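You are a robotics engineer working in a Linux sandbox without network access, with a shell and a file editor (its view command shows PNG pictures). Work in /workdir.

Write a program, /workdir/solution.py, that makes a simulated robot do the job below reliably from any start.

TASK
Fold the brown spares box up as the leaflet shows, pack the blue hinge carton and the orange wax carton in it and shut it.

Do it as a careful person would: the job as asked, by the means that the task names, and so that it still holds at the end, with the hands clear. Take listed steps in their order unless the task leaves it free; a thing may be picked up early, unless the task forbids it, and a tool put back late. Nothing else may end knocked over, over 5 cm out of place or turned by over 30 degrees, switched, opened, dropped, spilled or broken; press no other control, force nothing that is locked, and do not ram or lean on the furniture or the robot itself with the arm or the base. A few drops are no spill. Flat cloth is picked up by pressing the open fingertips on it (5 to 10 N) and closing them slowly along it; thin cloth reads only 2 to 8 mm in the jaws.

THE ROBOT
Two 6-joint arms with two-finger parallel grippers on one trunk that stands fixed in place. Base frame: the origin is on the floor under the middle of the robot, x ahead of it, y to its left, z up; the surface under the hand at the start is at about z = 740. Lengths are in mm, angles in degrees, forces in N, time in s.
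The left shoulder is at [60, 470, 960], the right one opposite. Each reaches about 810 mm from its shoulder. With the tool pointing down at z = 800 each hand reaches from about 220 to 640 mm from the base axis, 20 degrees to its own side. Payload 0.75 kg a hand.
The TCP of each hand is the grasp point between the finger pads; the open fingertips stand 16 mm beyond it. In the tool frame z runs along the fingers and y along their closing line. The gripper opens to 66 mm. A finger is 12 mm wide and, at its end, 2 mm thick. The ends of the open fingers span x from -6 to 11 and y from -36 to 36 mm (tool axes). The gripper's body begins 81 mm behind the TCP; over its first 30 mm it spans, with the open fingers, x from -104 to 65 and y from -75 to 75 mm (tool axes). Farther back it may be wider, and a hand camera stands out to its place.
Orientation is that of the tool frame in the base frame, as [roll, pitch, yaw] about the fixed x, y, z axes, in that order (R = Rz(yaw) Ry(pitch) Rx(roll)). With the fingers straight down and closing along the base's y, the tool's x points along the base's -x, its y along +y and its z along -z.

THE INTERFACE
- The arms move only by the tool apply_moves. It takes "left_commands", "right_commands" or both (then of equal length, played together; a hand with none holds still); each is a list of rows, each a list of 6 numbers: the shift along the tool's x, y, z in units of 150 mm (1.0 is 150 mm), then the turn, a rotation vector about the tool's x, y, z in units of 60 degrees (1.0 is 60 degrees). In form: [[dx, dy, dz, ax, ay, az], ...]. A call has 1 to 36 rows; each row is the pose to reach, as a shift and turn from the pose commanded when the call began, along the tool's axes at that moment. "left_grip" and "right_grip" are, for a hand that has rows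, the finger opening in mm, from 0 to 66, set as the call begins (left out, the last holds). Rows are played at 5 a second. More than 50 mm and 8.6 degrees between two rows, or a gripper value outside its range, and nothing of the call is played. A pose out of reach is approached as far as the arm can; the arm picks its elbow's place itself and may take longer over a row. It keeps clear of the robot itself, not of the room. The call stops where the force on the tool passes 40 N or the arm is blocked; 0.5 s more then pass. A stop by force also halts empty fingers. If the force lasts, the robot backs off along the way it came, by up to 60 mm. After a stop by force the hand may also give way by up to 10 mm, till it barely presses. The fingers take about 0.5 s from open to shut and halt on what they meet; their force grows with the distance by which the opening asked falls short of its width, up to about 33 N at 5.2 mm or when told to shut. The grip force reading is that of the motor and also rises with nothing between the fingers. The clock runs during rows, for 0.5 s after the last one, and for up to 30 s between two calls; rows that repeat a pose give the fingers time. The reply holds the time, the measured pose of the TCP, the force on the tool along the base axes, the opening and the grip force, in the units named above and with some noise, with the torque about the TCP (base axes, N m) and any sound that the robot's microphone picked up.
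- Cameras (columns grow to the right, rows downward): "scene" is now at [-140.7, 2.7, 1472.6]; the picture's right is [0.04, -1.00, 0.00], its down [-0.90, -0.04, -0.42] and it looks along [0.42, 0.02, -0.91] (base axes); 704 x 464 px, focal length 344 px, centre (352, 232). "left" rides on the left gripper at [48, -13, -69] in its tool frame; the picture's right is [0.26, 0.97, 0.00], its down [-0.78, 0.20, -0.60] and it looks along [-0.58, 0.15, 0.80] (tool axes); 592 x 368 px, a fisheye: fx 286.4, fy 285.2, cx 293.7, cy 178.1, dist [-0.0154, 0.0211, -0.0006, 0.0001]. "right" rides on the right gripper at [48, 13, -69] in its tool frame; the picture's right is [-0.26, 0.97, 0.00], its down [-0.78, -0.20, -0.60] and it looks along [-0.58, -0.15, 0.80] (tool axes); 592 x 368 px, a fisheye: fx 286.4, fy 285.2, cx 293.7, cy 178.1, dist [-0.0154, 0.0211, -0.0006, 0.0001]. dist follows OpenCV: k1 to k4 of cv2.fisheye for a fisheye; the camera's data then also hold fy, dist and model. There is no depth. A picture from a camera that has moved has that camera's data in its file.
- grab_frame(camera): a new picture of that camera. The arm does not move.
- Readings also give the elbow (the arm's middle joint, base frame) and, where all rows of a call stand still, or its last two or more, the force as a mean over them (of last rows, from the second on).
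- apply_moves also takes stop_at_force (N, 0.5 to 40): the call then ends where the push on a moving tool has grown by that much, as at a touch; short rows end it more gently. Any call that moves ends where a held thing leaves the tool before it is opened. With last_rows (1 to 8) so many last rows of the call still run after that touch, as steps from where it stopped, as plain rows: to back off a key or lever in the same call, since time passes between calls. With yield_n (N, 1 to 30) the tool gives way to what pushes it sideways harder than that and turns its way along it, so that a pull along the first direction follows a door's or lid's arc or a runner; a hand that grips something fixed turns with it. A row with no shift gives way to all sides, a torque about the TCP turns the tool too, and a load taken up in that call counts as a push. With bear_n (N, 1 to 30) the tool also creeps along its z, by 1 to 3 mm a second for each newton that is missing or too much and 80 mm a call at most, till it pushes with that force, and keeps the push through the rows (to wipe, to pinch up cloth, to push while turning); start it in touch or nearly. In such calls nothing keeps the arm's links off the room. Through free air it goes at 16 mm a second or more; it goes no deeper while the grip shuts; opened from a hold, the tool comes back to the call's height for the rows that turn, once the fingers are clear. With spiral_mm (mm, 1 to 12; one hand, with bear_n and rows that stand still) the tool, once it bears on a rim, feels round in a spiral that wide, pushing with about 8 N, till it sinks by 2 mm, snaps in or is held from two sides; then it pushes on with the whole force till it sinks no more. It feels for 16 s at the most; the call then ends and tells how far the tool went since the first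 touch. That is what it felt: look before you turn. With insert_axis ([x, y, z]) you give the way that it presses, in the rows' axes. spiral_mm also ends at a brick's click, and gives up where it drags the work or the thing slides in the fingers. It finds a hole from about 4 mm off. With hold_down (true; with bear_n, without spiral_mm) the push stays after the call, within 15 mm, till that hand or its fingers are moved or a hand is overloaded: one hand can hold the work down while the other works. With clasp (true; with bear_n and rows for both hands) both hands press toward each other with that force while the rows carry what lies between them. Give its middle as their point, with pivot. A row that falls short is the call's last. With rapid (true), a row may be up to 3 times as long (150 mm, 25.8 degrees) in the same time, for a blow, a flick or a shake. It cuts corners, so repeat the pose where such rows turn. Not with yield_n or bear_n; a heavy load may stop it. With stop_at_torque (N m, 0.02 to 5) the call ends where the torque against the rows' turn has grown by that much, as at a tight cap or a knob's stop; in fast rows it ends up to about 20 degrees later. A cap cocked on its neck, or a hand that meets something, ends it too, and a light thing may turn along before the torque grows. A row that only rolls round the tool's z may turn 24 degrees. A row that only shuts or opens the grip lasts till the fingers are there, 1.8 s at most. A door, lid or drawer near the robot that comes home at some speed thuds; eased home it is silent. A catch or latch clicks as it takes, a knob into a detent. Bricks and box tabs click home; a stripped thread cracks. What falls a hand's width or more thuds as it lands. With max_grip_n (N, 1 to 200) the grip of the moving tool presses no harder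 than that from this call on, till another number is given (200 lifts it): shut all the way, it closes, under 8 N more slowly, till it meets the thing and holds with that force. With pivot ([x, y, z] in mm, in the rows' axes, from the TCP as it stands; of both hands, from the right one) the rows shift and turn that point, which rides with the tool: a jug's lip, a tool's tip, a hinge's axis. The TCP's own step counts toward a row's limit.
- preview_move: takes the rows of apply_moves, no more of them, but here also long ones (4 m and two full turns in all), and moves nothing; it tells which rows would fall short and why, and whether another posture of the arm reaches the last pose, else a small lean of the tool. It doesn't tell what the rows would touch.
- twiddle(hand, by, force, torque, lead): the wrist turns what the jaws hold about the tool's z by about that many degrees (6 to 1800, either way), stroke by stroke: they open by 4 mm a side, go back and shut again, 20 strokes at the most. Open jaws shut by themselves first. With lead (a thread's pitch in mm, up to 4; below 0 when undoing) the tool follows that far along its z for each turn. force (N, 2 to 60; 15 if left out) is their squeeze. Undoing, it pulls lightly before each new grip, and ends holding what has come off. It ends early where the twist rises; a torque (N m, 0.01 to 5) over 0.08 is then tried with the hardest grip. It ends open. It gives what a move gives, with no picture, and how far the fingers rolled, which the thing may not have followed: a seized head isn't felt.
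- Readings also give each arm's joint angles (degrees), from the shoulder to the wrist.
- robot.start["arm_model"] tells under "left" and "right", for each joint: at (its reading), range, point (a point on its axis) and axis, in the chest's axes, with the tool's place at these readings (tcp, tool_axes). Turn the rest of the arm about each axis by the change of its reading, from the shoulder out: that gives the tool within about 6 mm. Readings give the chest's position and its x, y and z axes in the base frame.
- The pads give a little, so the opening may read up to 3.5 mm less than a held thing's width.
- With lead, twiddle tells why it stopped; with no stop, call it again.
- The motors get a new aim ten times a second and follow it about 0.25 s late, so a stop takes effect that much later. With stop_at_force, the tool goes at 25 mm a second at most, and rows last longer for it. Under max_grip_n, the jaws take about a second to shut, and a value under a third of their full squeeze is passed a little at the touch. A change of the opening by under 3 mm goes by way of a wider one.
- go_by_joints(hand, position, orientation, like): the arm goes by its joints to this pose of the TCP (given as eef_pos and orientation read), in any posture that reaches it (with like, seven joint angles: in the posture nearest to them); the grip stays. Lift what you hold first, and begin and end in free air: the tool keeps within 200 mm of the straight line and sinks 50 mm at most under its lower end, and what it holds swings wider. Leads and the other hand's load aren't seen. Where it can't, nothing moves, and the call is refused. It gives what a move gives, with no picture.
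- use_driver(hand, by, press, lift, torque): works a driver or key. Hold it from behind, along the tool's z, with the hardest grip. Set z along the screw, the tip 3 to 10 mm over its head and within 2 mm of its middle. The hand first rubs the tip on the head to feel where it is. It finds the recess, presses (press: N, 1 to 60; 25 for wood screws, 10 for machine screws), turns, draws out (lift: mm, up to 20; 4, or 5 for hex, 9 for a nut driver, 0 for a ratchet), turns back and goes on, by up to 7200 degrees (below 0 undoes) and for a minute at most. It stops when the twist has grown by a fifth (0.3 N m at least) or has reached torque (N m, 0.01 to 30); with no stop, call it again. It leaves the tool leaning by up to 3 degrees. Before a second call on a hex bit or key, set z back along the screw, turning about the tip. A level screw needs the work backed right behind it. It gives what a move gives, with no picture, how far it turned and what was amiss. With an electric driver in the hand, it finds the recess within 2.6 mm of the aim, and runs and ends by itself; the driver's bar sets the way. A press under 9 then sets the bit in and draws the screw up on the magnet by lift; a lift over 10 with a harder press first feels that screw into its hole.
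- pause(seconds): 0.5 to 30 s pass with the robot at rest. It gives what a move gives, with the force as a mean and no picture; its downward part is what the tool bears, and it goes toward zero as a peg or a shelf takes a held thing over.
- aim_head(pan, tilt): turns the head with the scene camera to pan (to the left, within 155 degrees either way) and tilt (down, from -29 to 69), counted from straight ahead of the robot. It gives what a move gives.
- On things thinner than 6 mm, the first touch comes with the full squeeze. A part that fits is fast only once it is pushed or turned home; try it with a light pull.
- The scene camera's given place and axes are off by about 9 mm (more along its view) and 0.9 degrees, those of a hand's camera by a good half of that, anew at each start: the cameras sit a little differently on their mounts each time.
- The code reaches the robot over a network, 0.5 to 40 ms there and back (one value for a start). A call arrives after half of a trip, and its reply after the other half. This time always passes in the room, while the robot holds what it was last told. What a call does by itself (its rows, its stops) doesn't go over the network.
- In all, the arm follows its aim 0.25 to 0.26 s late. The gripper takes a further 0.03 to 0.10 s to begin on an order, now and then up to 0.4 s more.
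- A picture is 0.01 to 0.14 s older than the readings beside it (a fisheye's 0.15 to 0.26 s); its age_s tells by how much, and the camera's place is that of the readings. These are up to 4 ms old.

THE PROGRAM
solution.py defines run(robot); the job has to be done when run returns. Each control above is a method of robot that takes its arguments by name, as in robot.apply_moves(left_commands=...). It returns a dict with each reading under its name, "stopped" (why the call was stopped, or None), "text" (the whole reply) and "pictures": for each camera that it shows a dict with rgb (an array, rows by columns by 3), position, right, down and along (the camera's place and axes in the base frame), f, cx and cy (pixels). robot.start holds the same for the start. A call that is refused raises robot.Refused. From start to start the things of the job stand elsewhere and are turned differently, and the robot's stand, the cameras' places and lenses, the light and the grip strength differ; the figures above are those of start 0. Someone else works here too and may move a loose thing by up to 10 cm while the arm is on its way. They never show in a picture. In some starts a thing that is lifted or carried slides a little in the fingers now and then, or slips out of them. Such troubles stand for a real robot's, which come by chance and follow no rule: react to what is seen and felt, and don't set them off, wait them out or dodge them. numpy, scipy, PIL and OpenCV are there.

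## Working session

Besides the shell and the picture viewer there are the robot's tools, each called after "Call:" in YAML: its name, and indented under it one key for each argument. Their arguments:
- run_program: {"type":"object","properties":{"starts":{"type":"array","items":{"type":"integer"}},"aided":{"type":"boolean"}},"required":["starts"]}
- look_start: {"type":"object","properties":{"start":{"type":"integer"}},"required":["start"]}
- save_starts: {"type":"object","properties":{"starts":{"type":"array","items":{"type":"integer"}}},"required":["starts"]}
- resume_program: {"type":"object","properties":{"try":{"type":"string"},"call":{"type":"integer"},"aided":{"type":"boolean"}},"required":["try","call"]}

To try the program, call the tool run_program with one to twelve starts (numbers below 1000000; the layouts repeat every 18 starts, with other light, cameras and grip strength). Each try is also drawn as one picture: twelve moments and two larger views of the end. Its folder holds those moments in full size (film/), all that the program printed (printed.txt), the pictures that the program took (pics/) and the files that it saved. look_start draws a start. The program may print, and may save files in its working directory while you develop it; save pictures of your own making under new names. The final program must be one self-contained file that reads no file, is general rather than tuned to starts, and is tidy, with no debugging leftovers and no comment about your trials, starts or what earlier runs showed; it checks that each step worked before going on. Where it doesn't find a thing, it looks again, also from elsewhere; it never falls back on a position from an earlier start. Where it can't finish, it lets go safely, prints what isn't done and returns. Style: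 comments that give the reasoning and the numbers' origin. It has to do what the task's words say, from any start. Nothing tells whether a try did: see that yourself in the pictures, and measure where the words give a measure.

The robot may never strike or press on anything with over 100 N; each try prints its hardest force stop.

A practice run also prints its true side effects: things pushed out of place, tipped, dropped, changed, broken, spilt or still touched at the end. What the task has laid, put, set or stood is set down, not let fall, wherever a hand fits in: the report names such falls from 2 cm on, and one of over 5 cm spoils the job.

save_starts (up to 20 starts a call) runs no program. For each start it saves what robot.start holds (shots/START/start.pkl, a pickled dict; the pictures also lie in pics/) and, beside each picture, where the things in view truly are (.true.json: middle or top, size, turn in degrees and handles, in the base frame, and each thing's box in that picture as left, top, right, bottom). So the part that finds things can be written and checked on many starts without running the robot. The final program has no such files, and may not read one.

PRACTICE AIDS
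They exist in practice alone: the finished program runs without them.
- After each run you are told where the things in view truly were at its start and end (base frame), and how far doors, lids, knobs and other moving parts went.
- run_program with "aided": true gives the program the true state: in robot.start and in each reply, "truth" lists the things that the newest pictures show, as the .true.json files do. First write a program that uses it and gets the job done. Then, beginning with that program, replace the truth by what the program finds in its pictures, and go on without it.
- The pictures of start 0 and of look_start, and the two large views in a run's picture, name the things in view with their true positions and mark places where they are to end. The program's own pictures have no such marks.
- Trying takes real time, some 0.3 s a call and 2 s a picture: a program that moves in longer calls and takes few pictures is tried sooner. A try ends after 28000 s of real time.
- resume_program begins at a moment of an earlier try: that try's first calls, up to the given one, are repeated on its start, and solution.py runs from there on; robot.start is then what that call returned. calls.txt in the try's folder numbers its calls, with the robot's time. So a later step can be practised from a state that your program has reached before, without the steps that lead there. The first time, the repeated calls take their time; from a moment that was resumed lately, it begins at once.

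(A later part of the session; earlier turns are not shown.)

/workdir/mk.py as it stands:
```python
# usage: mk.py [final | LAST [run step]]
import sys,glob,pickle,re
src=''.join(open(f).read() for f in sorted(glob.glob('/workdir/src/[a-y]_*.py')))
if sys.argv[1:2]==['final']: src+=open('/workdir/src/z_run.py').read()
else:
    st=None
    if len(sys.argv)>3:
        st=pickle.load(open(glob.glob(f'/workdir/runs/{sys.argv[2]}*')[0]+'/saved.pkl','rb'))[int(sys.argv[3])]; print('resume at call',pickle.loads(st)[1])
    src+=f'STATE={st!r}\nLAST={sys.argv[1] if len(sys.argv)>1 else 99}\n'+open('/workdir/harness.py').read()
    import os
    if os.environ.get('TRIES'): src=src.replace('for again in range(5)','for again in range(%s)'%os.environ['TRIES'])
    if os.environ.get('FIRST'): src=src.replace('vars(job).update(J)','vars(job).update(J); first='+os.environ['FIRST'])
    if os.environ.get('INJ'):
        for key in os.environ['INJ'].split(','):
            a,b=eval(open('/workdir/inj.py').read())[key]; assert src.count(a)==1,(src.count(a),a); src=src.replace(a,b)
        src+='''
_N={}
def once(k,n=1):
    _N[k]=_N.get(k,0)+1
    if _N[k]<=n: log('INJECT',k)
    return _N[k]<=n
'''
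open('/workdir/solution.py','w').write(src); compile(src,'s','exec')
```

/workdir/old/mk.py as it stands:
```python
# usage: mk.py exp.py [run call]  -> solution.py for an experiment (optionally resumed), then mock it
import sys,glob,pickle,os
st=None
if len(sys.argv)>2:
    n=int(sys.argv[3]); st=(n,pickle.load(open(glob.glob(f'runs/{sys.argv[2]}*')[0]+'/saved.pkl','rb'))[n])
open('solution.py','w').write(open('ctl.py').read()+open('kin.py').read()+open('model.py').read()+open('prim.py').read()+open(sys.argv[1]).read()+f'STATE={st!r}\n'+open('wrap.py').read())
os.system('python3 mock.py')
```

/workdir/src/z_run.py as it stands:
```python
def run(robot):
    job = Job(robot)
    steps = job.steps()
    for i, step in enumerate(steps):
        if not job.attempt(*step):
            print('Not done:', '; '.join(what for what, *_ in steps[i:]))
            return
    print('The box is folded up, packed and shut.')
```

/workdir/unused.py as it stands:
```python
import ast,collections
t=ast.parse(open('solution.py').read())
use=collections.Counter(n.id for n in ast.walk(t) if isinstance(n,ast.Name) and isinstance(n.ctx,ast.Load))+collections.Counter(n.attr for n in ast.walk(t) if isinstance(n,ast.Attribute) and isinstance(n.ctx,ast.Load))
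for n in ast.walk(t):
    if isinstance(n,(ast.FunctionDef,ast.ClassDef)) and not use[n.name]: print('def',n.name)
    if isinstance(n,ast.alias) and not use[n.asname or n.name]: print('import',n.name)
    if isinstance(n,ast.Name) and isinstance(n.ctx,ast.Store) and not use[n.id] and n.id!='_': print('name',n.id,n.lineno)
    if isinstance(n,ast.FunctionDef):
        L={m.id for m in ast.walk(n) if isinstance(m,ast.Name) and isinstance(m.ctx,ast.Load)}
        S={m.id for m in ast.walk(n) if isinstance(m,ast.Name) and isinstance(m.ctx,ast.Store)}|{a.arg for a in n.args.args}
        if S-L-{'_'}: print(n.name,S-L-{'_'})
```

Call:
run_program:
  starts: [68,62,63,47,9,5]
  aided: true

```text
start 68: the program ran to its end; ended at 970 s after 514 calls; force stops 0; side effects: none; picture: runs/105_start68/film.png
truly, at the start (base frame, mm): brown spares box middle [295.0, 38.0, 741.0], turned -115.0 degrees; blue hinge carton middle [473.0, 330.0, 749.0], turned 97.0 degrees; brown spares box inside top [299.0, 36.0, 743.0], turned -115.0 degrees; orange wax carton middle [275.0, -303.0, 749.0], turned -147.0 degrees; brown spares box right back ear middle [326.0, -125.0, 741.0], turned to 0.0 degrees (shut 90.0, open 0.0); brown spares box right outer wall middle [236.0, -89.0, 741.0], turned to 0.0 degrees (shut 90.0, open 0.0); brown spares box right lid wing middle [422.0, -154.0, 741.0], turned to 0.0 degrees (shut 90.0, open 0.0); brown spares box right wall top middle [222.0, -121.0, 741.0], turned to 0.0 degrees (shut 90.0, open 0.0); brown spares box right inner wall middle [207.0, -152.0, 741.0], turned to 0.0 degrees (shut 90.0, open 0.0); brown spares box back wall middle [384.0, -4.0, 741.0], turned to -0.0 degrees (shut 90.0, open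 0.0); brown spares box left outer wall middle [354.0, 165.0, 741.0], turned to 0.0 degrees (shut 90.0, open 0.0); brown spares box left front ear middle [264.0, 201.0, 741.0], turned to -0.0 degrees (shut 90.0, open 0.0); brown spares box left wall top middle [368.0, 196.0, 741.0], turned to 0.0 degrees (shut 90.0, open 0.0); brown spares box left inner wall middle [383.0, 227.0, 741.0], turned to 0.0 degrees (shut 90.0, open 0.0); brown spares box lid middle [472.0, -44.0, 741.0], turned to -0.0 degrees (shut 90.0, open 0.0); brown spares box right front ear middle [151.0, -44.0, 741.0], turned to -0.0 degrees (shut 90.0, open 0.0)
truly, at the end (base frame, mm): brown spares box left wall top middle [377.0, 103.0, 804.0], turned to 92.5 degrees (shut 90.0, open 0.0); brown spares box right wall top middle [374.0, -108.0, 804.0], turned to 92.2 degrees (shut 90.0, open 0.0); brown spares box left outer wall middle [377.0, 106.0, 773.0], turned to 89.6 degrees (shut 90.0, open 0.0); brown spares box right outer wall middle [374.0, -111.0, 773.0], turned to 89.6 degrees (shut 90.0, open 0.0); brown spares box left lid wing middle [377.0, 95.0, 779.0], turned to 89.0 degrees (shut 90.0, open 0.0); brown spares box left inner wall middle [377.0, 99.0, 773.0], turned to 86.8 degrees (shut 90.0, open 0.0); brown spares box right lid wing middle [374.0, -100.0, 779.0], turned to 89.0 degrees (shut 90.0, open 0.0); brown spares box right inner wall middle [374.0, -104.0, 773.0], turned to 87.2 degrees (shut 90.0, open 0.0); brown spares box lid middle [376.0, -2.0, 802.0], turned to 90.8 degrees (shut 90.0, open 0.0); brown spares box front wall middle [309.0, -1.0, 773.0], turned to 89.1 degrees (shut 90.0, open 0.0)
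truly, parts that move: brown spares box right back ear turns from 90 (shut) to 0 (open) degrees: 0 at the start, -76.9 to 146.1 on the way, 89.6 at the end; brown spares box right outer wall turns from 90 (shut) to 0 (open) degrees: 0 at the start, -1.7 to 90.4 on the way, 89.6 at the end; brown spares box right lid wing turns from 90 (shut) to 0 (open) degrees: 0 at the start, -16.2 to 158.9 on the way, 89 at the end; brown spares box right wall top turns from 90 (shut) to 0 (open) degrees: 0 at the start, -0.7 to 98.7 on the way, 92.2 at the end; brown spares box right inner wall turns from 90 (shut) to 0 (open) degrees: 0 at the start, 0 to 109.9 on the way, 87.2 at the end; brown spares box back wall turns from 90 (shut) to 0 (open) degrees: -0 at the start, -0.1 to 161.8 on the way, 91.2 at the end; brown spares box left outer wall turns from 90 (shut) to 0 (open) degrees: 0 at the start, -0.1 to 90.4 on the way, 89.6 at the end; brown spares box left front ear turns from 90 (shut) to 0 (open) degrees: -0 at the start, -61.7 to 147.6 on the way, 89.6 at the end
DONE

start 62: the program ran to its end; ended at 1033 s after 537 calls; force stops 0; side effects: none; picture: runs/105_start62/film.png
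truly, at the start (base frame, mm): brown spares box middle [266.0, -7.0, 741.0], turned -99.0 degrees; blue hinge carton middle [310.0, 402.0, 749.0], turned 28.0 degrees; brown spares box inside top [270.0, -7.0, 743.0], turned -99.0 degrees; orange wax carton middle [461.0, -260.0, 749.0], turned -80.0 degrees; brown spares box left back ear middle [382.0, 112.0, 741.0], turned to 0.0 degrees (shut 90.0, open 0.0); brown spares box left wall top middle [293.0, 166.0, 741.0], turned to 0.0 degrees (shut 90.0, open 0.0); brown spares box left inner wall middle [298.0, 200.0, 741.0], turned to 0.0 degrees (shut 90.0, open 0.0); brown spares box left outer wall middle [288.0, 132.0, 741.0], turned to 0.0 degrees (shut 90.0, open 0.0); brown spares box right back ear middle [341.0, -155.0, 741.0], turned to 0.0 degrees (shut 90.0, open 0.0); brown spares box back wall middle [363.0, -22.0, 741.0], turned to -0.0 degrees (shut 90.0, open 0.0); brown spares box left lid wing middle [478.0, 83.0, 741.0], turned to 0.0 degrees (shut 90.0, open 0.0); brown spares box right outer wall middle [245.0, -145.0, 741.0], turned to 0.0 degrees (shut 90.0, open 0.0); brown spares box right lid wing middle [442.0, -156.0, 741.0], turned to 0.0 degrees (shut 90.0, open 0.0); brown spares box right wall top middle [239.0, -179.0, 741.0], turned to 0.0 degrees (shut 90.0, open 0.0); brown spares box lid middle [458.0, -36.0, 741.0], turned to -0.0 degrees (shut 90.0, open 0.0); brown spares box right inner wall middle [234.0, -213.0, 741.0], turned to 0.0 degrees (shut 90.0, open 0.0)
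truly, at the end (base frame, mm): brown spares box left wall top middle [373.0, 114.0, 804.0], turned to 91.8 degrees (shut 90.0, open 0.0); brown spares box right wall top middle [374.0, -96.0, 805.0], turned to 90.1 degrees (shut 90.0, open 0.0); brown spares box left outer wall middle [373.0, 118.0, 773.0], turned to 89.6 degrees (shut 90.0, open 0.0); brown spares box left lid wing middle [372.0, 107.0, 779.0], turned to 89.0 degrees (shut 90.0, open 0.0); brown spares box left inner wall middle [373.0, 111.0, 773.0], turned to 87.6 degrees (shut 90.0, open 0.0); brown spares box right outer wall middle [374.0, -99.0, 773.0], turned to 89.6 degrees (shut 90.0, open 0.0); brown spares box right inner wall middle [374.0, -92.0, 773.0], turned to 89.2 degrees (shut 90.0, open 0.0); brown spares box lid middle [374.0, 9.0, 802.0], turned to 90.9 degrees (shut 90.0, open 0.0); brown spares box front wall middle [306.0, 9.0, 773.0], turned to 89.1 degrees (shut 90.0, open 0.0)
truly, parts that move: brown spares box left back ear turns from 90 (shut) to 0 (open) degrees: 0 at the start, -67.8 to 146.8 on the way, 89.6 at the end; brown spares box left wall top turns from 90 (shut) to 0 (open) degrees: 0 at the start, -1 to 93.1 on the way, 91.8 at the end; brown spares box left inner wall turns from 90 (shut) to 0 (open) degrees: 0 at the start, 0 to 109.5 on the way, 87.6 at the end; brown spares box left outer wall turns from 90 (shut) to 0 (open) degrees: 0 at the start, -2.7 to 90.4 on the way, 89.6 at the end; brown spares box right back ear turns from 90 (shut) to 0 (open) degrees: 0 at the start, -67.8 to 142.2 on the way, 89.6 at the end; brown spares box back wall turns from 90 (shut) to 0 (open) degrees: -0 at the start, -0.4 to 158.9 on the way, 91.2 at the end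; brown spares box left lid wing turns from 90 (shut) to 0 (open) degrees: 0 at the start, 0 to 165.7 on the way, 89 at the end; brown spares box right outer wall turns from 90 (shut) to 0 (open) degrees: 0 at the start, -3.9 to 90.4 on the way, 89.6 at the end
Trying to shut the lid: the flap fold stands at only 78 degrees
DONE

start 63: the program ran to its end; ended at 1047 s after 557 calls; force stops 0; side effects: none; picture: runs/105_start63/film.png
truly, at the start (base frame, mm): brown spares box middle [317.0, 32.0, 741.0], turned -120.0 degrees; blue hinge carton middle [416.0, 393.0, 749.0], turned 44.0 degrees; brown spares box inside top [321.0, 30.0, 743.0], turned -120.0 degrees; orange wax carton middle [350.0, -379.0, 749.0], turned 29.0 degrees; brown spares box left wall top middle [405.0, 183.0, 741.0], turned to 0.0 degrees (shut 90.0, open 0.0); brown spares box left outer wall middle [388.0, 153.0, 741.0], turned to 0.0 degrees (shut 90.0, open 0.0); brown spares box left inner wall middle [422.0, 213.0, 741.0], turned to 0.0 degrees (shut 90.0, open 0.0); brown spares box left front ear middle [301.0, 197.0, 741.0], turned to -0.0 degrees (shut 90.0, open 0.0); brown spares box right back ear middle [333.0, -134.0, 741.0], turned to 0.0 degrees (shut 90.0, open 0.0); brown spares box right outer wall middle [247.0, -89.0, 741.0], turned to 0.0 degrees (shut 90.0, open 0.0); brown spares box right wall top middle [230.0, -120.0, 741.0], turned to 0.0 degrees (shut 90.0, open 0.0); brown spares box left back ear middle [469.0, 100.0, 741.0], turned to 0.0 degrees (shut 90.0, open 0.0); brown spares box right lid wing middle [426.0, -171.0, 741.0], turned to 0.0 degrees (shut 90.0, open 0.0); brown spares box right inner wall middle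 [212.0, -149.0, 741.0], turned to 0.0 degrees (shut 90.0, open 0.0); brown spares box back wall middle [402.0, -18.0, 741.0], turned to -0.0 degrees (shut 90.0, open 0.0); brown spares box front wall middle [233.0, 81.0, 741.0], turned to 0.0 degrees (shut 90.0, open 0.0)
truly, at the end (base frame, mm): brown spares box right wall top middle [359.0, -106.0, 804.0], turned to 91.6 degrees (shut 90.0, open 0.0); brown spares box left wall top middle [369.0, 105.0, 804.0], turned to 91.3 degrees (shut 90.0, open 0.0); brown spares box right outer wall middle [359.0, -109.0, 773.0], turned to 89.6 degrees (shut 90.0, open 0.0); brown spares box right lid wing middle [359.0, -98.0, 779.0], turned to 89.0 degrees (shut 90.0, open 0.0); brown spares box left outer wall middle [370.0, 108.0, 773.0], turned to 89.6 degrees (shut 90.0, open 0.0); brown spares box right inner wall middle [360.0, -102.0, 773.0], turned to 87.8 degrees (shut 90.0, open 0.0); brown spares box left inner wall middle [369.0, 101.0, 773.0], turned to 88.1 degrees (shut 90.0, open 0.0); brown spares box left lid wing middle [369.0, 95.0, 779.0], turned to 92.8 degrees (shut 90.0, open 0.0); brown spares box lid middle [365.0, 0.0, 802.0], turned to 90.8 degrees (shut 90.0, open 0.0); brown spares box front wall middle [297.0, 3.0, 773.0], turned to 89.1 degrees (shut 90.0, open 0.0)
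truly, parts that move: brown spares box left wall top turns from 90 (shut) to 0 (open) degrees: 0 at the start, -0.7 to 91.5 on the way, 91.3 at the end; brown spares box left outer wall turns from 90 (shut) to 0 (open) degrees: 0 at the start, -3 to 90.4 on the way, 89.6 at the end; brown spares box left inner wall turns from 90 (shut) to 0 (open) degrees: 0 at the start, 0 to 109.8 on the way, 88.1 at the end; brown spares box left front ear turns from 90 (shut) to 0 (open) degrees: -0 at the start, -64.2 to 149 on the way, 89.6 at the end; brown spares box right back ear turns from 90 (shut) to 0 (open) degrees: 0 at the start, -70 to 143.2 on the way, 89.6 at the end; brown spares box right outer wall turns from 90 (shut) to 0 (open) degrees: 0 at the start, -2.2 to 90.4 on the way, 89.6 at the end; brown spares box right wall top turns from 90 (shut) to 0 (open) degrees: 0 at the start, -1.1 to 98.9 on the way, 91.6 at the end; brown spares box left back ear turns from 90 (shut) to 0 (open) degrees: 0 at the start, -70 to 145.2 on the way, 89.6 at the end
Trying to pack the blue hinge carton: the blue hinge carton has slid in the jaws
DONE

start 47: the program ran to its end; ended at 1101 s after 598 calls; force stops 2, the hardest at 49 N; side effects: none; picture: runs/105_start47/film.png
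truly, at the start (base frame, mm): brown spares box middle [358.0, 20.0, 741.0], turned -63.0 degrees; blue hinge carton middle [368.0, 291.0, 749.0], turned 166.0 degrees; brown spares box inside top [362.0, 22.0, 743.0], turned -63.0 degrees; orange wax carton middle [398.0, -280.0, 749.0], turned 38.0 degrees; brown spares box left outer wall middle [294.0, 144.0, 741.0], turned to 0.0 degrees (shut 90.0, open 0.0); brown spares box left wall top middle [278.0, 175.0, 741.0], turned to 0.0 degrees (shut 90.0, open 0.0); brown spares box left back ear middle [382.0, 184.0, 741.0], turned to 0.0 degrees (shut 90.0, open 0.0); brown spares box left inner wall middle [262.0, 206.0, 741.0], turned to 0.0 degrees (shut 90.0, open 0.0); brown spares box right front ear middle [334.0, -144.0, 741.0], turned to -0.0 degrees (shut 90.0, open 0.0); brown spares box left front ear middle [210.0, 95.0, 741.0], turned to -0.0 degrees (shut 90.0, open 0.0); brown spares box right outer wall middle [422.0, -104.0, 741.0], turned to 0.0 degrees (shut 90.0, open 0.0); brown spares box right wall top middle [438.0, -135.0, 741.0], turned to 0.0 degrees (shut 90.0, open 0.0); brown spares box back wall middle [445.0, 65.0, 741.0], turned to -0.0 degrees (shut 90.0, open 0.0); brown spares box front wall middle [271.0, -25.0, 741.0], turned to 0.0 degrees (shut 90.0, open 0.0); brown spares box right inner wall middle [454.0, -166.0, 741.0], turned to 0.0 degrees (shut 90.0, open 0.0); brown spares box left lid wing middle [477.0, 217.0, 741.0], turned to 0.0 degrees (shut 90.0, open 0.0)
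truly, at the end (base frame, mm): brown spares box left wall top middle [375.0, 104.0, 804.0], turned to 92.2 degrees (shut 90.0, open 0.0); brown spares box right wall top middle [372.0, -107.0, 805.0], turned to 90.3 degrees (shut 90.0, open 0.0); brown spares box left outer wall middle [375.0, 107.0, 773.0], turned to 89.6 degrees (shut 90.0, open 0.0); brown spares box right outer wall middle [372.0, -110.0, 773.0], turned to 89.6 degrees (shut 90.0, open 0.0); brown spares box left lid wing middle [374.0, 96.0, 779.0], turned to 89.0 degrees (shut 90.0, open 0.0); brown spares box right lid wing middle [372.0, -99.0, 779.0], turned to 89.1 degrees (shut 90.0, open 0.0); brown spares box left inner wall middle [375.0, 100.0, 773.0], turned to 87.1 degrees (shut 90.0, open 0.0); brown spares box right inner wall middle [372.0, -103.0, 773.0], turned to 89.1 degrees (shut 90.0, open 0.0); brown spares box lid middle [374.0, -2.0, 802.0], turned to 90.8 degrees (shut 90.0, open 0.0); brown spares box front wall middle [307.0, -1.0, 773.0], turned to 89.1 degrees (shut 90.0, open 0.0); brown spares box back wall middle [439.0, -2.0, 773.0], turned to 91.2 degrees (shut 90.0, open 0.0)
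truly, parts that move: brown spares box left outer wall turns from 90 (shut) to 0 (open) degrees: 0 at the start, -0.2 to 90.4 on the way, 89.6 at the end; brown spares box left wall top turns from 90 (shut) to 0 (open) degrees: 0 at the start, -0.8 to 99.1 on the way, 92.2 at the end; brown spares box left back ear turns from 90 (shut) to 0 (open) degrees: 0 at the start, -71.7 to 147.1 on the way, 89.6 at the end; brown spares box left inner wall turns from 90 (shut) to 0 (open) degrees: 0 at the start, 0 to 108.7 on the way, 87.1 at the end; brown spares box right front ear turns from 90 (shut) to 0 (open) degrees: -0 at the start, -63.6 to 147 on the way, 89.6 at the end; brown spares box left front ear turns from 90 (shut) to 0 (open) degrees: -0 at the start, -63.6 to 149.2 on the way, 89.6 at the end; brown spares box right outer wall turns from 90 (shut) to 0 (open) degrees: 0 at the start, -2.1 to 90.4 on the way, 89.6 at the end; brown spares box right wall top turns from 90 (shut) to 0 (open) degrees: 0 at the start, -0.9 to 98.6 on the way, 90.3 at the end
Trying to pack the orange wax carton: stopped in row 6 (right hand): the force on the tool passed its limit at 49 N (the readings are from after the stop); the commanded pose is now the measured one
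Trying to pack the orange wax carton: the orange wax carton does not lie well in the box
DONE

start 9: the program ran to its end; ended at 980 s after 514 calls; force stops 0; side effects: none; picture: runs/105_start9/film.png
truly, at the start (base frame, mm): brown spares box middle [317.0, 32.0, 741.0], turned -120.0 degrees; blue hinge carton middle [416.0, 393.0, 749.0], turned 44.0 degrees; brown spares box inside top [321.0, 30.0, 743.0], turned -120.0 degrees; orange wax carton middle [350.0, -379.0, 749.0], turned 29.0 degrees; brown spares box right back ear middle [333.0, -134.0, 741.0], turned to 0.0 degrees (shut 90.0, open 0.0); brown spares box right outer wall middle [247.0, -89.0, 741.0], turned to 0.0 degrees (shut 90.0, open 0.0); brown spares box left inner wall middle [422.0, 213.0, 741.0], turned to 0.0 degrees (shut 90.0, open 0.0); brown spares box left wall top middle [405.0, 183.0, 741.0], turned to 0.0 degrees (shut 90.0, open 0.0); brown spares box right wall top middle [230.0, -120.0, 741.0], turned to 0.0 degrees (shut 90.0, open 0.0); brown spares box right lid wing middle [426.0, -171.0, 741.0], turned to 0.0 degrees (shut 90.0, open 0.0); brown spares box left outer wall middle [388.0, 153.0, 741.0], turned to 0.0 degrees (shut 90.0, open 0.0); brown spares box right inner wall middle [212.0, -149.0, 741.0], turned to 0.0 degrees (shut 90.0, open 0.0); brown spares box left front ear middle [301.0, 197.0, 741.0], turned to -0.0 degrees (shut 90.0, open 0.0); brown spares box back wall middle [402.0, -18.0, 741.0], turned to -0.0 degrees (shut 90.0, open 0.0); brown spares box lid middle [486.0, -66.0, 741.0], turned to -0.0 degrees (shut 90.0, open 0.0); brown spares box left back ear middle [469.0, 100.0, 741.0], turned to 0.0 degrees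 (shut 90.0, open 0.0)
truly, at the end (base frame, mm): brown spares box left wall top middle [373.0, 111.0, 804.0], turned to 92.3 degrees (shut 90.0, open 0.0); brown spares box right wall top middle [375.0, -99.0, 804.0], turned to 93.1 degrees (shut 90.0, open 0.0); brown spares box left outer wall middle [373.0, 114.0, 773.0], turned to 89.6 degrees (shut 90.0, open 0.0); brown spares box left lid wing middle [373.0, 103.0, 779.0], turned to 89.0 degrees (shut 90.0, open 0.0); brown spares box left inner wall middle [373.0, 107.0, 773.0], turned to 87.0 degrees (shut 90.0, open 0.0); brown spares box right outer wall middle [375.0, -103.0, 773.0], turned to 89.6 degrees (shut 90.0, open 0.0); brown spares box right lid wing middle [374.0, -92.0, 779.0], turned to 89.0 degrees (shut 90.0, open 0.0); brown spares box right inner wall middle [375.0, -96.0, 773.0], turned to 86.3 degrees (shut 90.0, open 0.0); brown spares box lid middle [374.0, 6.0, 802.0], turned to 90.8 degrees (shut 90.0, open 0.0); brown spares box front wall middle [307.0, 5.0, 773.0], turned to 89.1 degrees (shut 90.0, open 0.0); brown spares box back wall middle [440.0, 6.0, 773.0], turned to 91.2 degrees (shut 90.0, open 0.0)
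truly, parts that move: brown spares box right back ear turns from 90 (shut) to 0 (open) degrees: 0 at the start, -77.1 to 144.5 on the way, 89.6 at the end; brown spares box right outer wall turns from 90 (shut) to 0 (open) degrees: 0 at the start, -2.1 to 90.4 on the way, 89.6 at the end; brown spares box left inner wall turns from 90 (shut) to 0 (open) degrees: 0 at the start, 0 to 109.9 on the way, 87 at the end; brown spares box left wall top turns from 90 (shut) to 0 (open) degrees: 0 at the start, -0.9 to 98.8 on the way, 92.3 at the end; brown spares box right wall top turns from 90 (shut) to 0 (open) degrees: 0 at the start, -0.8 to 98.9 on the way, 93.1 at the end; brown spares box right lid wing turns from 90 (shut) to 0 (open) degrees: 0 at the start, -16.5 to 158.1 on the way, 89 at the end; brown spares box left outer wall turns from 90 (shut) to 0 (open) degrees: 0 at the start, -0.2 to 90.4 on the way, 89.6 at the end; brown spares box right inner wall turns from 90 (shut) to 0 (open) degrees: 0 at the start, 0 to 109.1 on the way, 86.3 at the end
DONE

start 5: the program ran to its end; ended at 1036 s after 540 calls; force stops 0; side effects: none; picture: runs/105_start5/film.png
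truly, at the start (base frame, mm): brown spares box middle [327.0, 47.0, 741.0], turned -65.0 degrees; blue hinge carton middle [431.0, 392.0, 749.0], turned -19.0 degrees; brown spares box inside top [331.0, 49.0, 743.0], turned -65.0 degrees; orange wax carton middle [425.0, -275.0, 749.0], turned 124.0 degrees; brown spares box right front ear middle [298.0, -116.0, 741.0], turned to -0.0 degrees (shut 90.0, open 0.0); brown spares box left back ear middle [357.0, 210.0, 741.0], turned to 0.0 degrees (shut 90.0, open 0.0); brown spares box right outer wall middle [388.0, -79.0, 741.0], turned to 0.0 degrees (shut 90.0, open 0.0); brown spares box right wall top middle [402.0, -111.0, 741.0], turned to 0.0 degrees (shut 90.0, open 0.0); brown spares box right inner wall middle [417.0, -142.0, 741.0], turned to 0.0 degrees (shut 90.0, open 0.0); brown spares box left lid wing middle [453.0, 240.0, 741.0], turned to 0.0 degrees (shut 90.0, open 0.0); brown spares box left outer wall middle [267.0, 174.0, 741.0], turned to 0.0 degrees (shut 90.0, open 0.0); brown spares box left wall top middle [252.0, 205.0, 741.0], turned to 0.0 degrees (shut 90.0, open 0.0); brown spares box back wall middle [416.0, 89.0, 741.0], turned to -0.0 degrees (shut 90.0, open 0.0); brown spares box left inner wall middle [238.0, 236.0, 741.0], turned to 0.0 degrees (shut 90.0, open 0.0); brown spares box front wall middle [239.0, 5.0, 741.0], turned to 0.0 degrees (shut 90.0, open 0.0); brown spares box right back ear middle [473.0, -33.0, 741.0], turned to 0.0 degrees (shut 90.0, open 0.0)
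truly, at the end (base frame, mm): brown spares box left wall top middle [377.0, 105.0, 804.0], turned to 91.0 degrees (shut 90.0, open 0.0); brown spares box right wall top middle [376.0, -105.0, 804.0], turned to 91.6 degrees (shut 90.0, open 0.0); brown spares box right outer wall middle [376.0, -108.0, 773.0], turned to 89.6 degrees (shut 90.0, open 0.0); brown spares box left outer wall middle [377.0, 109.0, 773.0], turned to 89.6 degrees (shut 90.0, open 0.0); brown spares box left lid wing middle [376.0, 98.0, 779.0], turned to 89.1 degrees (shut 90.0, open 0.0); brown spares box left inner wall middle [377.0, 102.0, 773.0], turned to 88.4 degrees (shut 90.0, open 0.0); brown spares box right inner wall middle [376.0, -101.0, 773.0], turned to 87.7 degrees (shut 90.0, open 0.0); brown spares box right lid wing middle [376.0, -96.0, 779.0], turned to 91.6 degrees (shut 90.0, open 0.0); brown spares box lid middle [377.0, 0.0, 802.0], turned to 90.8 degrees (shut 90.0, open 0.0); brown spares box front wall middle [310.0, 0.0, 773.0], turned to 89.1 degrees (shut 90.0, open 0.0)
truly, parts that move: brown spares box right front ear turns from 90 (shut) to 0 (open) degrees: -0 at the start, -63.4 to 148.5 on the way, 89.6 at the end; brown spares box left back ear turns from 90 (shut) to 0 (open) degrees: 0 at the start, -68.4 to 145.7 on the way, 89.6 at the end; brown spares box right outer wall turns from 90 (shut) to 0 (open) degrees: 0 at the start, -2.1 to 90.4 on the way, 89.6 at the end; brown spares box right wall top turns from 90 (shut) to 0 (open) degrees: 0 at the start, -0.7 to 98.8 on the way, 91.6 at the end; brown spares box right inner wall turns from 90 (shut) to 0 (open) degrees: 0 at the start, 0 to 109.7 on the way, 87.7 at the end; brown spares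 box left lid wing turns from 90 (shut) to 0 (open) degrees: 0 at the start, 0 to 161.3 on the way, 89.1 at the end; brown spares box left outer wall turns from 90 (shut) to 0 (open) degrees: 0 at the start, -4.2 to 90.4 on the way, 89.6 at the end; brown spares box left wall top turns from 90 (shut) to 0 (open) degrees: 0 at the start, -0.9 to 92.3 on the way, 91 at the end
DONE
```

```bash
cd /workdir; for r in runs/105_*; do echo $r; grep -h "fold_front:2[15] " $r/log.txt | cut -c1-130; grep "^LOOK.*[rl]w=[789]" $r/log.txt | head -2 | cut -c1-120;  grep -h "fold_wing:22" $r/log.txt | sed -n '1p;4p' | cut -c1-130; done
```

```text
runs/105_start47
#165 fold_front:21 R[-75 -151 64] e[ 1.  -1.  -0.2] F[2 0 -7] w0.0/23 | rfe=6 front=17
#168 fold_front:25 R[-67 -40 49] e[0.7 2.  0.3] F[-13 -5 3] w66.0/0 | x=351 yaw=14 front=86
LOOK36 #540 [380.1   4.5   0.1] err [ 4.5  3.5 -0.1] back=89/88 lid=1/1 rw=88/88
LOOK39 #567 [379.6   4.1   0.7] err [3.2 4.5 0.4] back=88/89 lid=1/0 lw=89/89
#531 fold_wing:22 R[21 -122 111] e[-5.8  3.3 -2. ] F[12 1 -9] w55.6/0 | x=374 y=-1 yaw=-1 back=91 lid=8 rw=59
#558 fold_wing:22 L[22 122 112] e[-6.1 -3.3 -1.5] F[12 -2 -10] w55.5/0 | back=91 lw=58 lid=8
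runs/105_start5
#165 fold_front:21 R[-75 -151 62] e[ 0.8 -0.8 -1.9] F[-2 0 -8] w0.0/23 | rfe=6 front=17
#168 fold_front:25 R[-67 -40 51] e[0.7 2.4 1.6] F[-14 -7 5] w65.9/0 | x=351 front=89
LOOK34 #481 [378.3   6.9   0.6] err [ 2.7  2.5 -0.1] back=89/89 lid=1/1 rw=92/92
LOOK37 #508 [379.3   3.6   0.4] err [2.5 1.8 0.4] back=88/88 lid=1/1 lw=86/86
#469 fold_wing:22 R[21 -122 113] e[-5.5  3.2  0.5] F[14 1 -8] w55.6/0 | yaw=-1 back=91 lid=7 rw=59
#499 fold_wing:22 L[24 121 113] e[-5.8 -3.8 -1.4] F[14 -3 -10] w55.6/0 | tilt=2 lw=58 back=91 lid=6
runs/105_start62
#145 fold_front:21 R[-76 -151 64] e[ 0.4 -0.8 -0. ] F[-1 0 -8] w0.0/17 | rfe=6 front=18
#148 fold_front:25 R[-69 -40 49] e[-1.3  2.4  0.5] F[-15 -5 3] w66.0/0 | x=343 front=88
LOOK31 #459 [380.7   7.    0.9] err [ 8.5 -2.8 -0.6] back=90/91 lid=0/-0 rw=90/91
LOOK34 #486 [380.3   6.8   0.8] err [ 6.9 -1.4 -0. ] back=87/88 lid=2/1 lw=88/87
#447 fold_wing:22 R[21 -121 112] e[-6.8  3.7 -1.4] F[14 1 -10] w55.6/0 | x=370 yaw=-1 back=91 rw=60 lid=6
#477 fold_wing:22 L[23 122 113] e[-5.3 -3.5 -1.5] F[11 -1 -9] w55.6/0 | lw=58 lid=6
runs/105_start63
#146 fold_front:21 R[-75 -151 65] e[ 1.  -1.4  0.7] F[-2 -1 -7] w0.0/20 | front=17 rfe=6
#149 fold_front:25 R[-67 -40 50] e[0.9 2.  1.2] F[-15 -6 4] w66.0/0 | x=347 front=90
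LOOK34 #492 [378.1   4.8   0.3] err [ 3.3 -0.2 -0.7] back=89/89 lid=1/1 rw=85/83
LOOK37 #522 [377.2   6.2   1.2] err [2.6 2.4 0.4] back=88/88 lid=0/-0 lw=95/93
#483 fold_wing:22 R[22 -121 112] e[-6.   4.1 -1.3] F[13 2 -8] w55.8/0 | x=372 yaw=-1 rw=59 back=91 lid=7
#510 fold_wing:22 L[22 121 113] e[-6.4 -3.8 -0.9] F[13 -1 -8] w55.6/0 | back=91 lid=7 lw=57
runs/105_start68
#145 fold_front:21 R[-76 -151 62] e[-0.  -0.6 -2. ] F[-1 -1 -8] w0.0/26 | rfe=6
#148 fold_front:25 R[-68 -40 50] e[-0.2  2.4  0.6] F[-16 -6 4] w66.1/0 | x=351 front=88
LOOK31 #456 [378.5   6.    0.6] err [3.1 7.  0.8] back=89/89 lid=2/1 rw=84/84
LOOK34 #483 [379.1   4.5   0.7] err [3.7 7.3 1.5] back=89/89 lid=1/0 lw=88/88
#447 fold_wing:22 R[21 -121 112] e[-6.3  4.  -0.7] F[12 1 -10] w55.6/0 | yaw=-2 rw=61 back=91 lid=6
#474 fold_wing:22 L[22 122 112] e[-5.4 -3.5 -0.8] F[13 -3 -10] w55.6/0 | back=91 lid=7 lw=57
runs/105_start9
#145 fold_front:21 R[-75 -150 61] e[ 0.6  0.2 -2.8] F[-1 0 -7] w0.0/23 | front=17 rfe=6
#148 fold_front:25 R[-68 -40 49] e[ 0.   2.4 -0.2] F[-14 -6 2] w66.0/0 | x=349 front=88
LOOK31 #456 [379.8   7.5   0.5] err [ 4.2 -0.5 -0.3] back=89/89 lid=1/1 rw=86/85
LOOK34 #483 [379.2   6.2   0.6] err [5.  0.2 0.1] back=89/88 lid=-1/0 lw=86/86
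#447 fold_wing:22 R[22 -122 112] e[-5.2  3.4 -1.4] F[13 2 -9] w55.7/0 | x=373 yaw=-1 rw=58 back=91 lid=7
#474 fold_wing:22 L[23 121 114] e[-6.4 -4.2 -0.9] F[13 -1 -9] w55.7/0 | x=374 back=91 lid=6 lw=59
```

```bash
cd /workdir && sed -n '/STEP 15/,/STEP 16/p' runs/105_start47/log.txt | cut -c1-170 | head -50; echo; sed -n '/STEP 19/,$p' runs/105_start62/log.txt | cut -c1-150 | head -42
```

```text
STEP 15 pack the orange wax carton after call 416 t=756
CARTON oran 93 [ 287.5 -292.6   90.5] ([283.0, -293.0, 749.0], 91.0, 0) ['0.94']
#419~pick:7 R[-147 -292 95] e[ 0.6  0.3 -0.4] F[1 0 5] w65.8/0 |
CARTON oran 94 [ 288.9 -290.3   91.9] ([283.0, -293.0, 749.0], 91.0, 0) ['0.97']
#422~pick:12 R[-146 -290 76] e[0.2 0.2 1.1] F[2 0 5] w65.8/0 |
STOP 423 stopped in row 6 (right hand): the force on the tool passed its limit at 49 N (the reading
#423 pick:13 R[-147 -290 18] e[-0.9 -0.4 13.1] F[-5 -1 2] w65.8/0 |
PRINT Trying to pack the orange wax carton: stopped in row 6 (right hand): the force on the tool passed its limit at 49 N (the readings are from after the stop); the comm
BYJ 424 left back_off
#426 back_off:14 L[-82 290 189] e[-0.  0. -0.] F[0 -1 -1] w66.0/0 |
#427 back_off:15 L[-82 290 189] e[-0.  0.  0.] F[0 -1 -1] w66.0/0 |
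#428~stand_by:7 L[-81 290 189] e[-0.2  0.3 -0.7] F[0 0 -6] w66.0/0 |
BYJ 428 right back_off
#430 back_off:14 R[-146 -290 18] e[0.  0.2 0.1] F[0 0 1] w65.9/0 |
#431 back_off:15 R[-145 -290 109] e[ 1.   0.3 -1. ] F[0 0 -7] w65.8/0 |
#432~stand_by:7 R[-85 -290 190] e[0.1 0.1 0.2] F[2 1 -6] w65.8/0 |
LOOK29 #436 [434.3  -0.5   0.3] err [3.9 2.7 0.1]
CARTON oran 98 [ 233.3 -277.5   91.2] ([230.0, -280.0, 749.0], 90.0, 0) ['0.97']
#439~draw_out:5 R[-173 -275 111] e[-0.7  0.8  0.7] F[-8 -5 1] w65.8/0 |
CARTON oran 99 [ 235.9 -277.    89.3] ([230.0, -280.0, 749.0], 90.0, 0) ['0.96']
#442 draw_out:7 R[-129 -276 18] e[ 0.5 -0.4 -0.2] F[-8 -3 2] w23.7/0 |
#443 draw_out:9 R[-130 -276 107] e[ 0.1  0.1 -1.4] F[1 1 -7] w23.7/0 |
#444~stand_by:7 R[-85 -288 189] e[ 0.7  1.4 -0.9] F[10 4 -1] w65.8/0 |
CARTON oran 100 [ 301.8 -277.2   90.1] ([299.0, -280.0, 749.0], 90.0, 0) ['0.97']
#447~pick:7 R[-134 -277 94] e[ 0.  -0.5 -0.6] F[0 -1 4] w65.8/0 |
CARTON oran 101 [ 304.3 -275.6   90. ] ([299.0, -280.0, 749.0], 90.0, 0) ['0.97']
#450~pick:12 R[-132 -275 76] e[-0.4  0.   1. ] F[2 1 4] w65.8/0 |
#451 pick:13 R[-132 -275 5] e[-0.4 -0.2  0. ] F[3 2 5] w65.8/0 |
#452 pick:16 R[-132 -274 5] e[-0.6  0.3 -0.2] F[1 1 5] w44.2/18 |
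CARTON oran 102 [ 301.3 -273.3   86.1] ([298.0, -278.0, 749.0], 91.0, 0) ['0.93']
SEAT [ 2.3 -2.9  0.6]
#455 pick:19 R[-133 -275 17] e[-2.1 -0.8 -1.7] F[5 3 -9] w44.2/18 |
LOOK30 #457 [432.9   0.4   0.3] err [2.5 3.6 0.1]
#459 carry:4 R[-30 -184 19] e[ 0.3  1.2 -0.5] F[-6 -7 4] w44.2/18 |
LOOK31 #461 [432.6   0.3   0.3] err [2.2 3.5 0.1]
CARTON oran 105 [ 409.3 -182.7  181.4] ([400.0, -187.0, 763.0], 1.0, 3) ['0.97']
SEAT [ 5.1 -0.9  1.3]
#464 pack:24 R[3 -36 19] e[ 1.  -2.6 -2.3] F[-1 0 4] w44.2/18 |
#465 set_down:3 R[4 -36 9] e[ 1.9 -2.3  1.2] F[-4 -5 7] w44.2/18 |
#466 set_down:7 R[4 -36 6] e[ 1.4 -2.8 -1.5] F[-1 -2 5] w52.3/0 |
#467 set_down:8 R[-24 -34 107] e[-1.  -0.4 -0.3] F[9 14 -4] w52.3/0 |
#468~packed:5 R[-45 -148 190] e[ 0.4  1.9 -0.5] F[9 9 -1] w66.0/0 |
CARTON oran 107 [437.9 -33.7   2.4] ([434.0, -40.0, 752.0], 1.0, 0) ['0.92']
CARTON oran 107 None ([434.0, -40.0, 752.0], 1.0, 0) ['0.75']
#472~stand_by:7 R[-84 -291 189] e[ 0.3 -0.7 -1.3] F[10 4 -2] w66.0/0 |
PRINT Trying to pack the orange wax carton: the orange wax carton does not lie well in the box
BYJ 473 left back_off
#475 back_off:14 L[-77 289 195] e[0. 0. 0.] F[-3 -1 -3] w66.0/0 |
#476 back_off:15 L[-77 289 195] e[ 0.  -0.   0.1] F[-1 0 -1] w66.0/0 |
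#477~stand_by:7 L[-81 290 190] e[-0.2 -0.1  0.1] F[0 -1 3] w66.0/0 |

STEP 19 shut the lid after call 486 t=901
#487~stand_by:7 L[-26 284 189] e[ 0.1  0.  -0.6] F[7 -1 0] w66.0/0 |
#488 let_go:6 R[-66 -34 27] e[ 1.2 -1.1 -4.6] F[0 -2 3] w2.0/23 |
#489 let_go:7 R[-104 -60 97] e[-1.5  2.3 -2.4] F[7 11 -4] w30.0/0 |
#491~stand_by:7 R[-34 -296 189] e[ 0.6  0.4 -0.7] F[11 2 -1] w66.0/0 |
LOOK35 #495 [379.9   6.4   0.6] err [ 6.5 -1.8 -0.2] lid=1/1 flap=55/54
#496~press:5 L[-28 140 124] e[-0.8 -1.2  0.8] F[-7 4 3] w0.0/18 |
#497 press:10 L[-32 103 68] e[ 2.6 -2.9  2. ] F[-4 4 22] w0.0/18 |
#498~tuck_flap:19 R[50 -105 254] e[-2.   0.3 -0.7] F[-14 -9 -5] w44.0/0 |
#499 tuck_flap:20 R[49 -14 224] e[-3.   1.3 -0.8] F[-17 -14 -6] w44.0/0 |
#500 tuck_flap:22 R[-18 -14 146] e[-0.1  1.3 -4.2] F[-12 -12 4] w36.6/5 | back=91 lid=29 flap=126
#501 tuck_flap:35 R[-16 -14 91] e[ 0.5 -0.2 -2.3] F[1 0 4] w44.6/2 | lw=90 lid=72 flap=121
#502 tuck_flap:38 R[-18 -14 87] e[ 0.7 -0.4  1.4] F[-4 -9 3] w45.5/5 | lid=75 flap=111
#503 tuck_flap:41 R[-17 -14 85] e[ 2.  -0.8 -1.1] F[-4 -8 4] w50.8/1 | lid=77 flap=100
#504 tuck_flap:41 R[-15 -15 84] e[ 3.1 -1.3 -1.4] F[-8 -12 2] w58.0/1 |
#505 let_go:9 L[-27 141 124] e[-0.4 -0.2  1.1] F[9 -4 -9] w0.0/18 |
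#506~stand_by:7 L[-26 282 190] e[ 0.7 -1.5  0.2] F[10 -3 -1] w66.0/0 |
LOOK36 #509 [380.3   5.8   0.4] err [ 7.9 -2.2  0.2] lid=74/77 flap=78/100
PRINT Trying to shut the lid: the flap fold stands at only 78 degrees
BYJ 510 left back_off
#512 back_off:14 L[-28 284 190] e[0.1 0.1 0.1] F[0 1 -2] w66.0/0 |
#513 back_off:15 L[-28 284 190] e[0.1 0.  0.1] F[0 1 -1] w66.0/0 |
#514~stand_by:7 L[-29 284 190] e[-0.3 -0.1  0.3] F[-8 1 -2] w66.0/0 |
BYJ 514 right back_off
#516 back_off:14 R[-44 -12 84] e[0.3 0.3 0.2] F[2 1 0] w65.8/0 |
#517 back_off:15 R[3 -159 236] e[2.9 0.9 0.9] F[12 10 1] w65.8/0 |
#518~stand_by:7 R[-31 -295 189] e[ 1.   0.6 -0.6] F[10 2 0] w65.8/0 |
LOOK37 #522 [380.5   5.3   0.2] err [ 8.1 -2.7 -0.1] lid=76/77 flap=117/100
#523~stand_by:7 L[-27 285 191] e[ 2.4 -0.1  1.2] F[5 -2 1] w66.0/0 |
#524~stand_by:7 R[-30 -295 191] e[0.9 0.5 0.7] F[8 3 1] w65.8/0 |
LOOK38 #528 [380.2   5.3   0.3] err [ 7.8 -2.7  0. ] lid=76/77 flap=117/100
#529~shut_lid:16 R[-23 -13 138] e[-1.9  1.9  0.3] F[-8 -13 -2] w57.7/0 |
#530 shut_lid:17 R[-24 -17 64] e[-0.1 -1.8 -0.3] F[-10 -14 14] w56.4/0 | lid=91 flap=89
#532 shut_lid:19 R[-24 -14 154] e[ 0.5  0.9 -0.1] F[0 1 -6] w57.7/0 |
#533~stand_by:7 R[-30 -295 190] e[1.9 0.5 0.4] F[11 3 0] w65.8/0 |
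LOOK39 #537 [381.4   6.9   0.2] err [ 7.9 -2.6 -0. ] lid=88/91 lw=90/89 rw=90/91
PRINT DONE
PEAK MB 262 cpu 130.433782386
```

```bash
cd /workdir && python3 mk.py final && python3 unused.py; awk 'length>120' solution.py; grep -n -i "truth\|pickle\|open(\|trial\|debug\|TODO" solution.py; wc -l solution.py; cp solution.py old/solution_106.py; cp -r src old/src_106; sed -n 1,40p solution.py
```

```text
def run
1775 solution.py
"""Fold the brown spares box as its leaflet shows, pack the two cartons in it and shut it.

The box is a roll-end mailer. The leaflet's order is: front and back wall up, ears in, side
walls up and rolled over the ears till their tabs click, goods in, lid down with its wings and
its tuck flap inside.

Three things shape the program:
- The fingertips lie millimetres and degrees from where they are read, and the board is only
  3 mm thick. So the flat blank first serves as a target to calibrate arms and cameras.
- Creases spring back by almost half. So each is folded well past upright, and then stays
  where it belongs while the hands do the next one.
- Things may slip or be moved. So after each step a model of the box is fitted to new pictures,
  and a step that has not worked is done again from what is seen.

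Lengths are in mm, angles in degrees, forces in N.
"""
from contextlib import suppress
from functools import partial
from itertools import product

import cv2
import numpy as np
from scipy.ndimage import map_coordinates
from scipy.optimize import least_squares, minimize
from scipy.spatial.transform import Rotation

# ----------------------------------------------------------------------------- geometry

TABLE = 740.0                       # height of the work surface, from the task sheet
SIDE = {'left': 1, 'right': -1}
OTHER = {'left': 'right', 'right': 'left'}


def vec(*numbers):
    return np.array(numbers, float)


X, Y, UP = np.eye(3)
```

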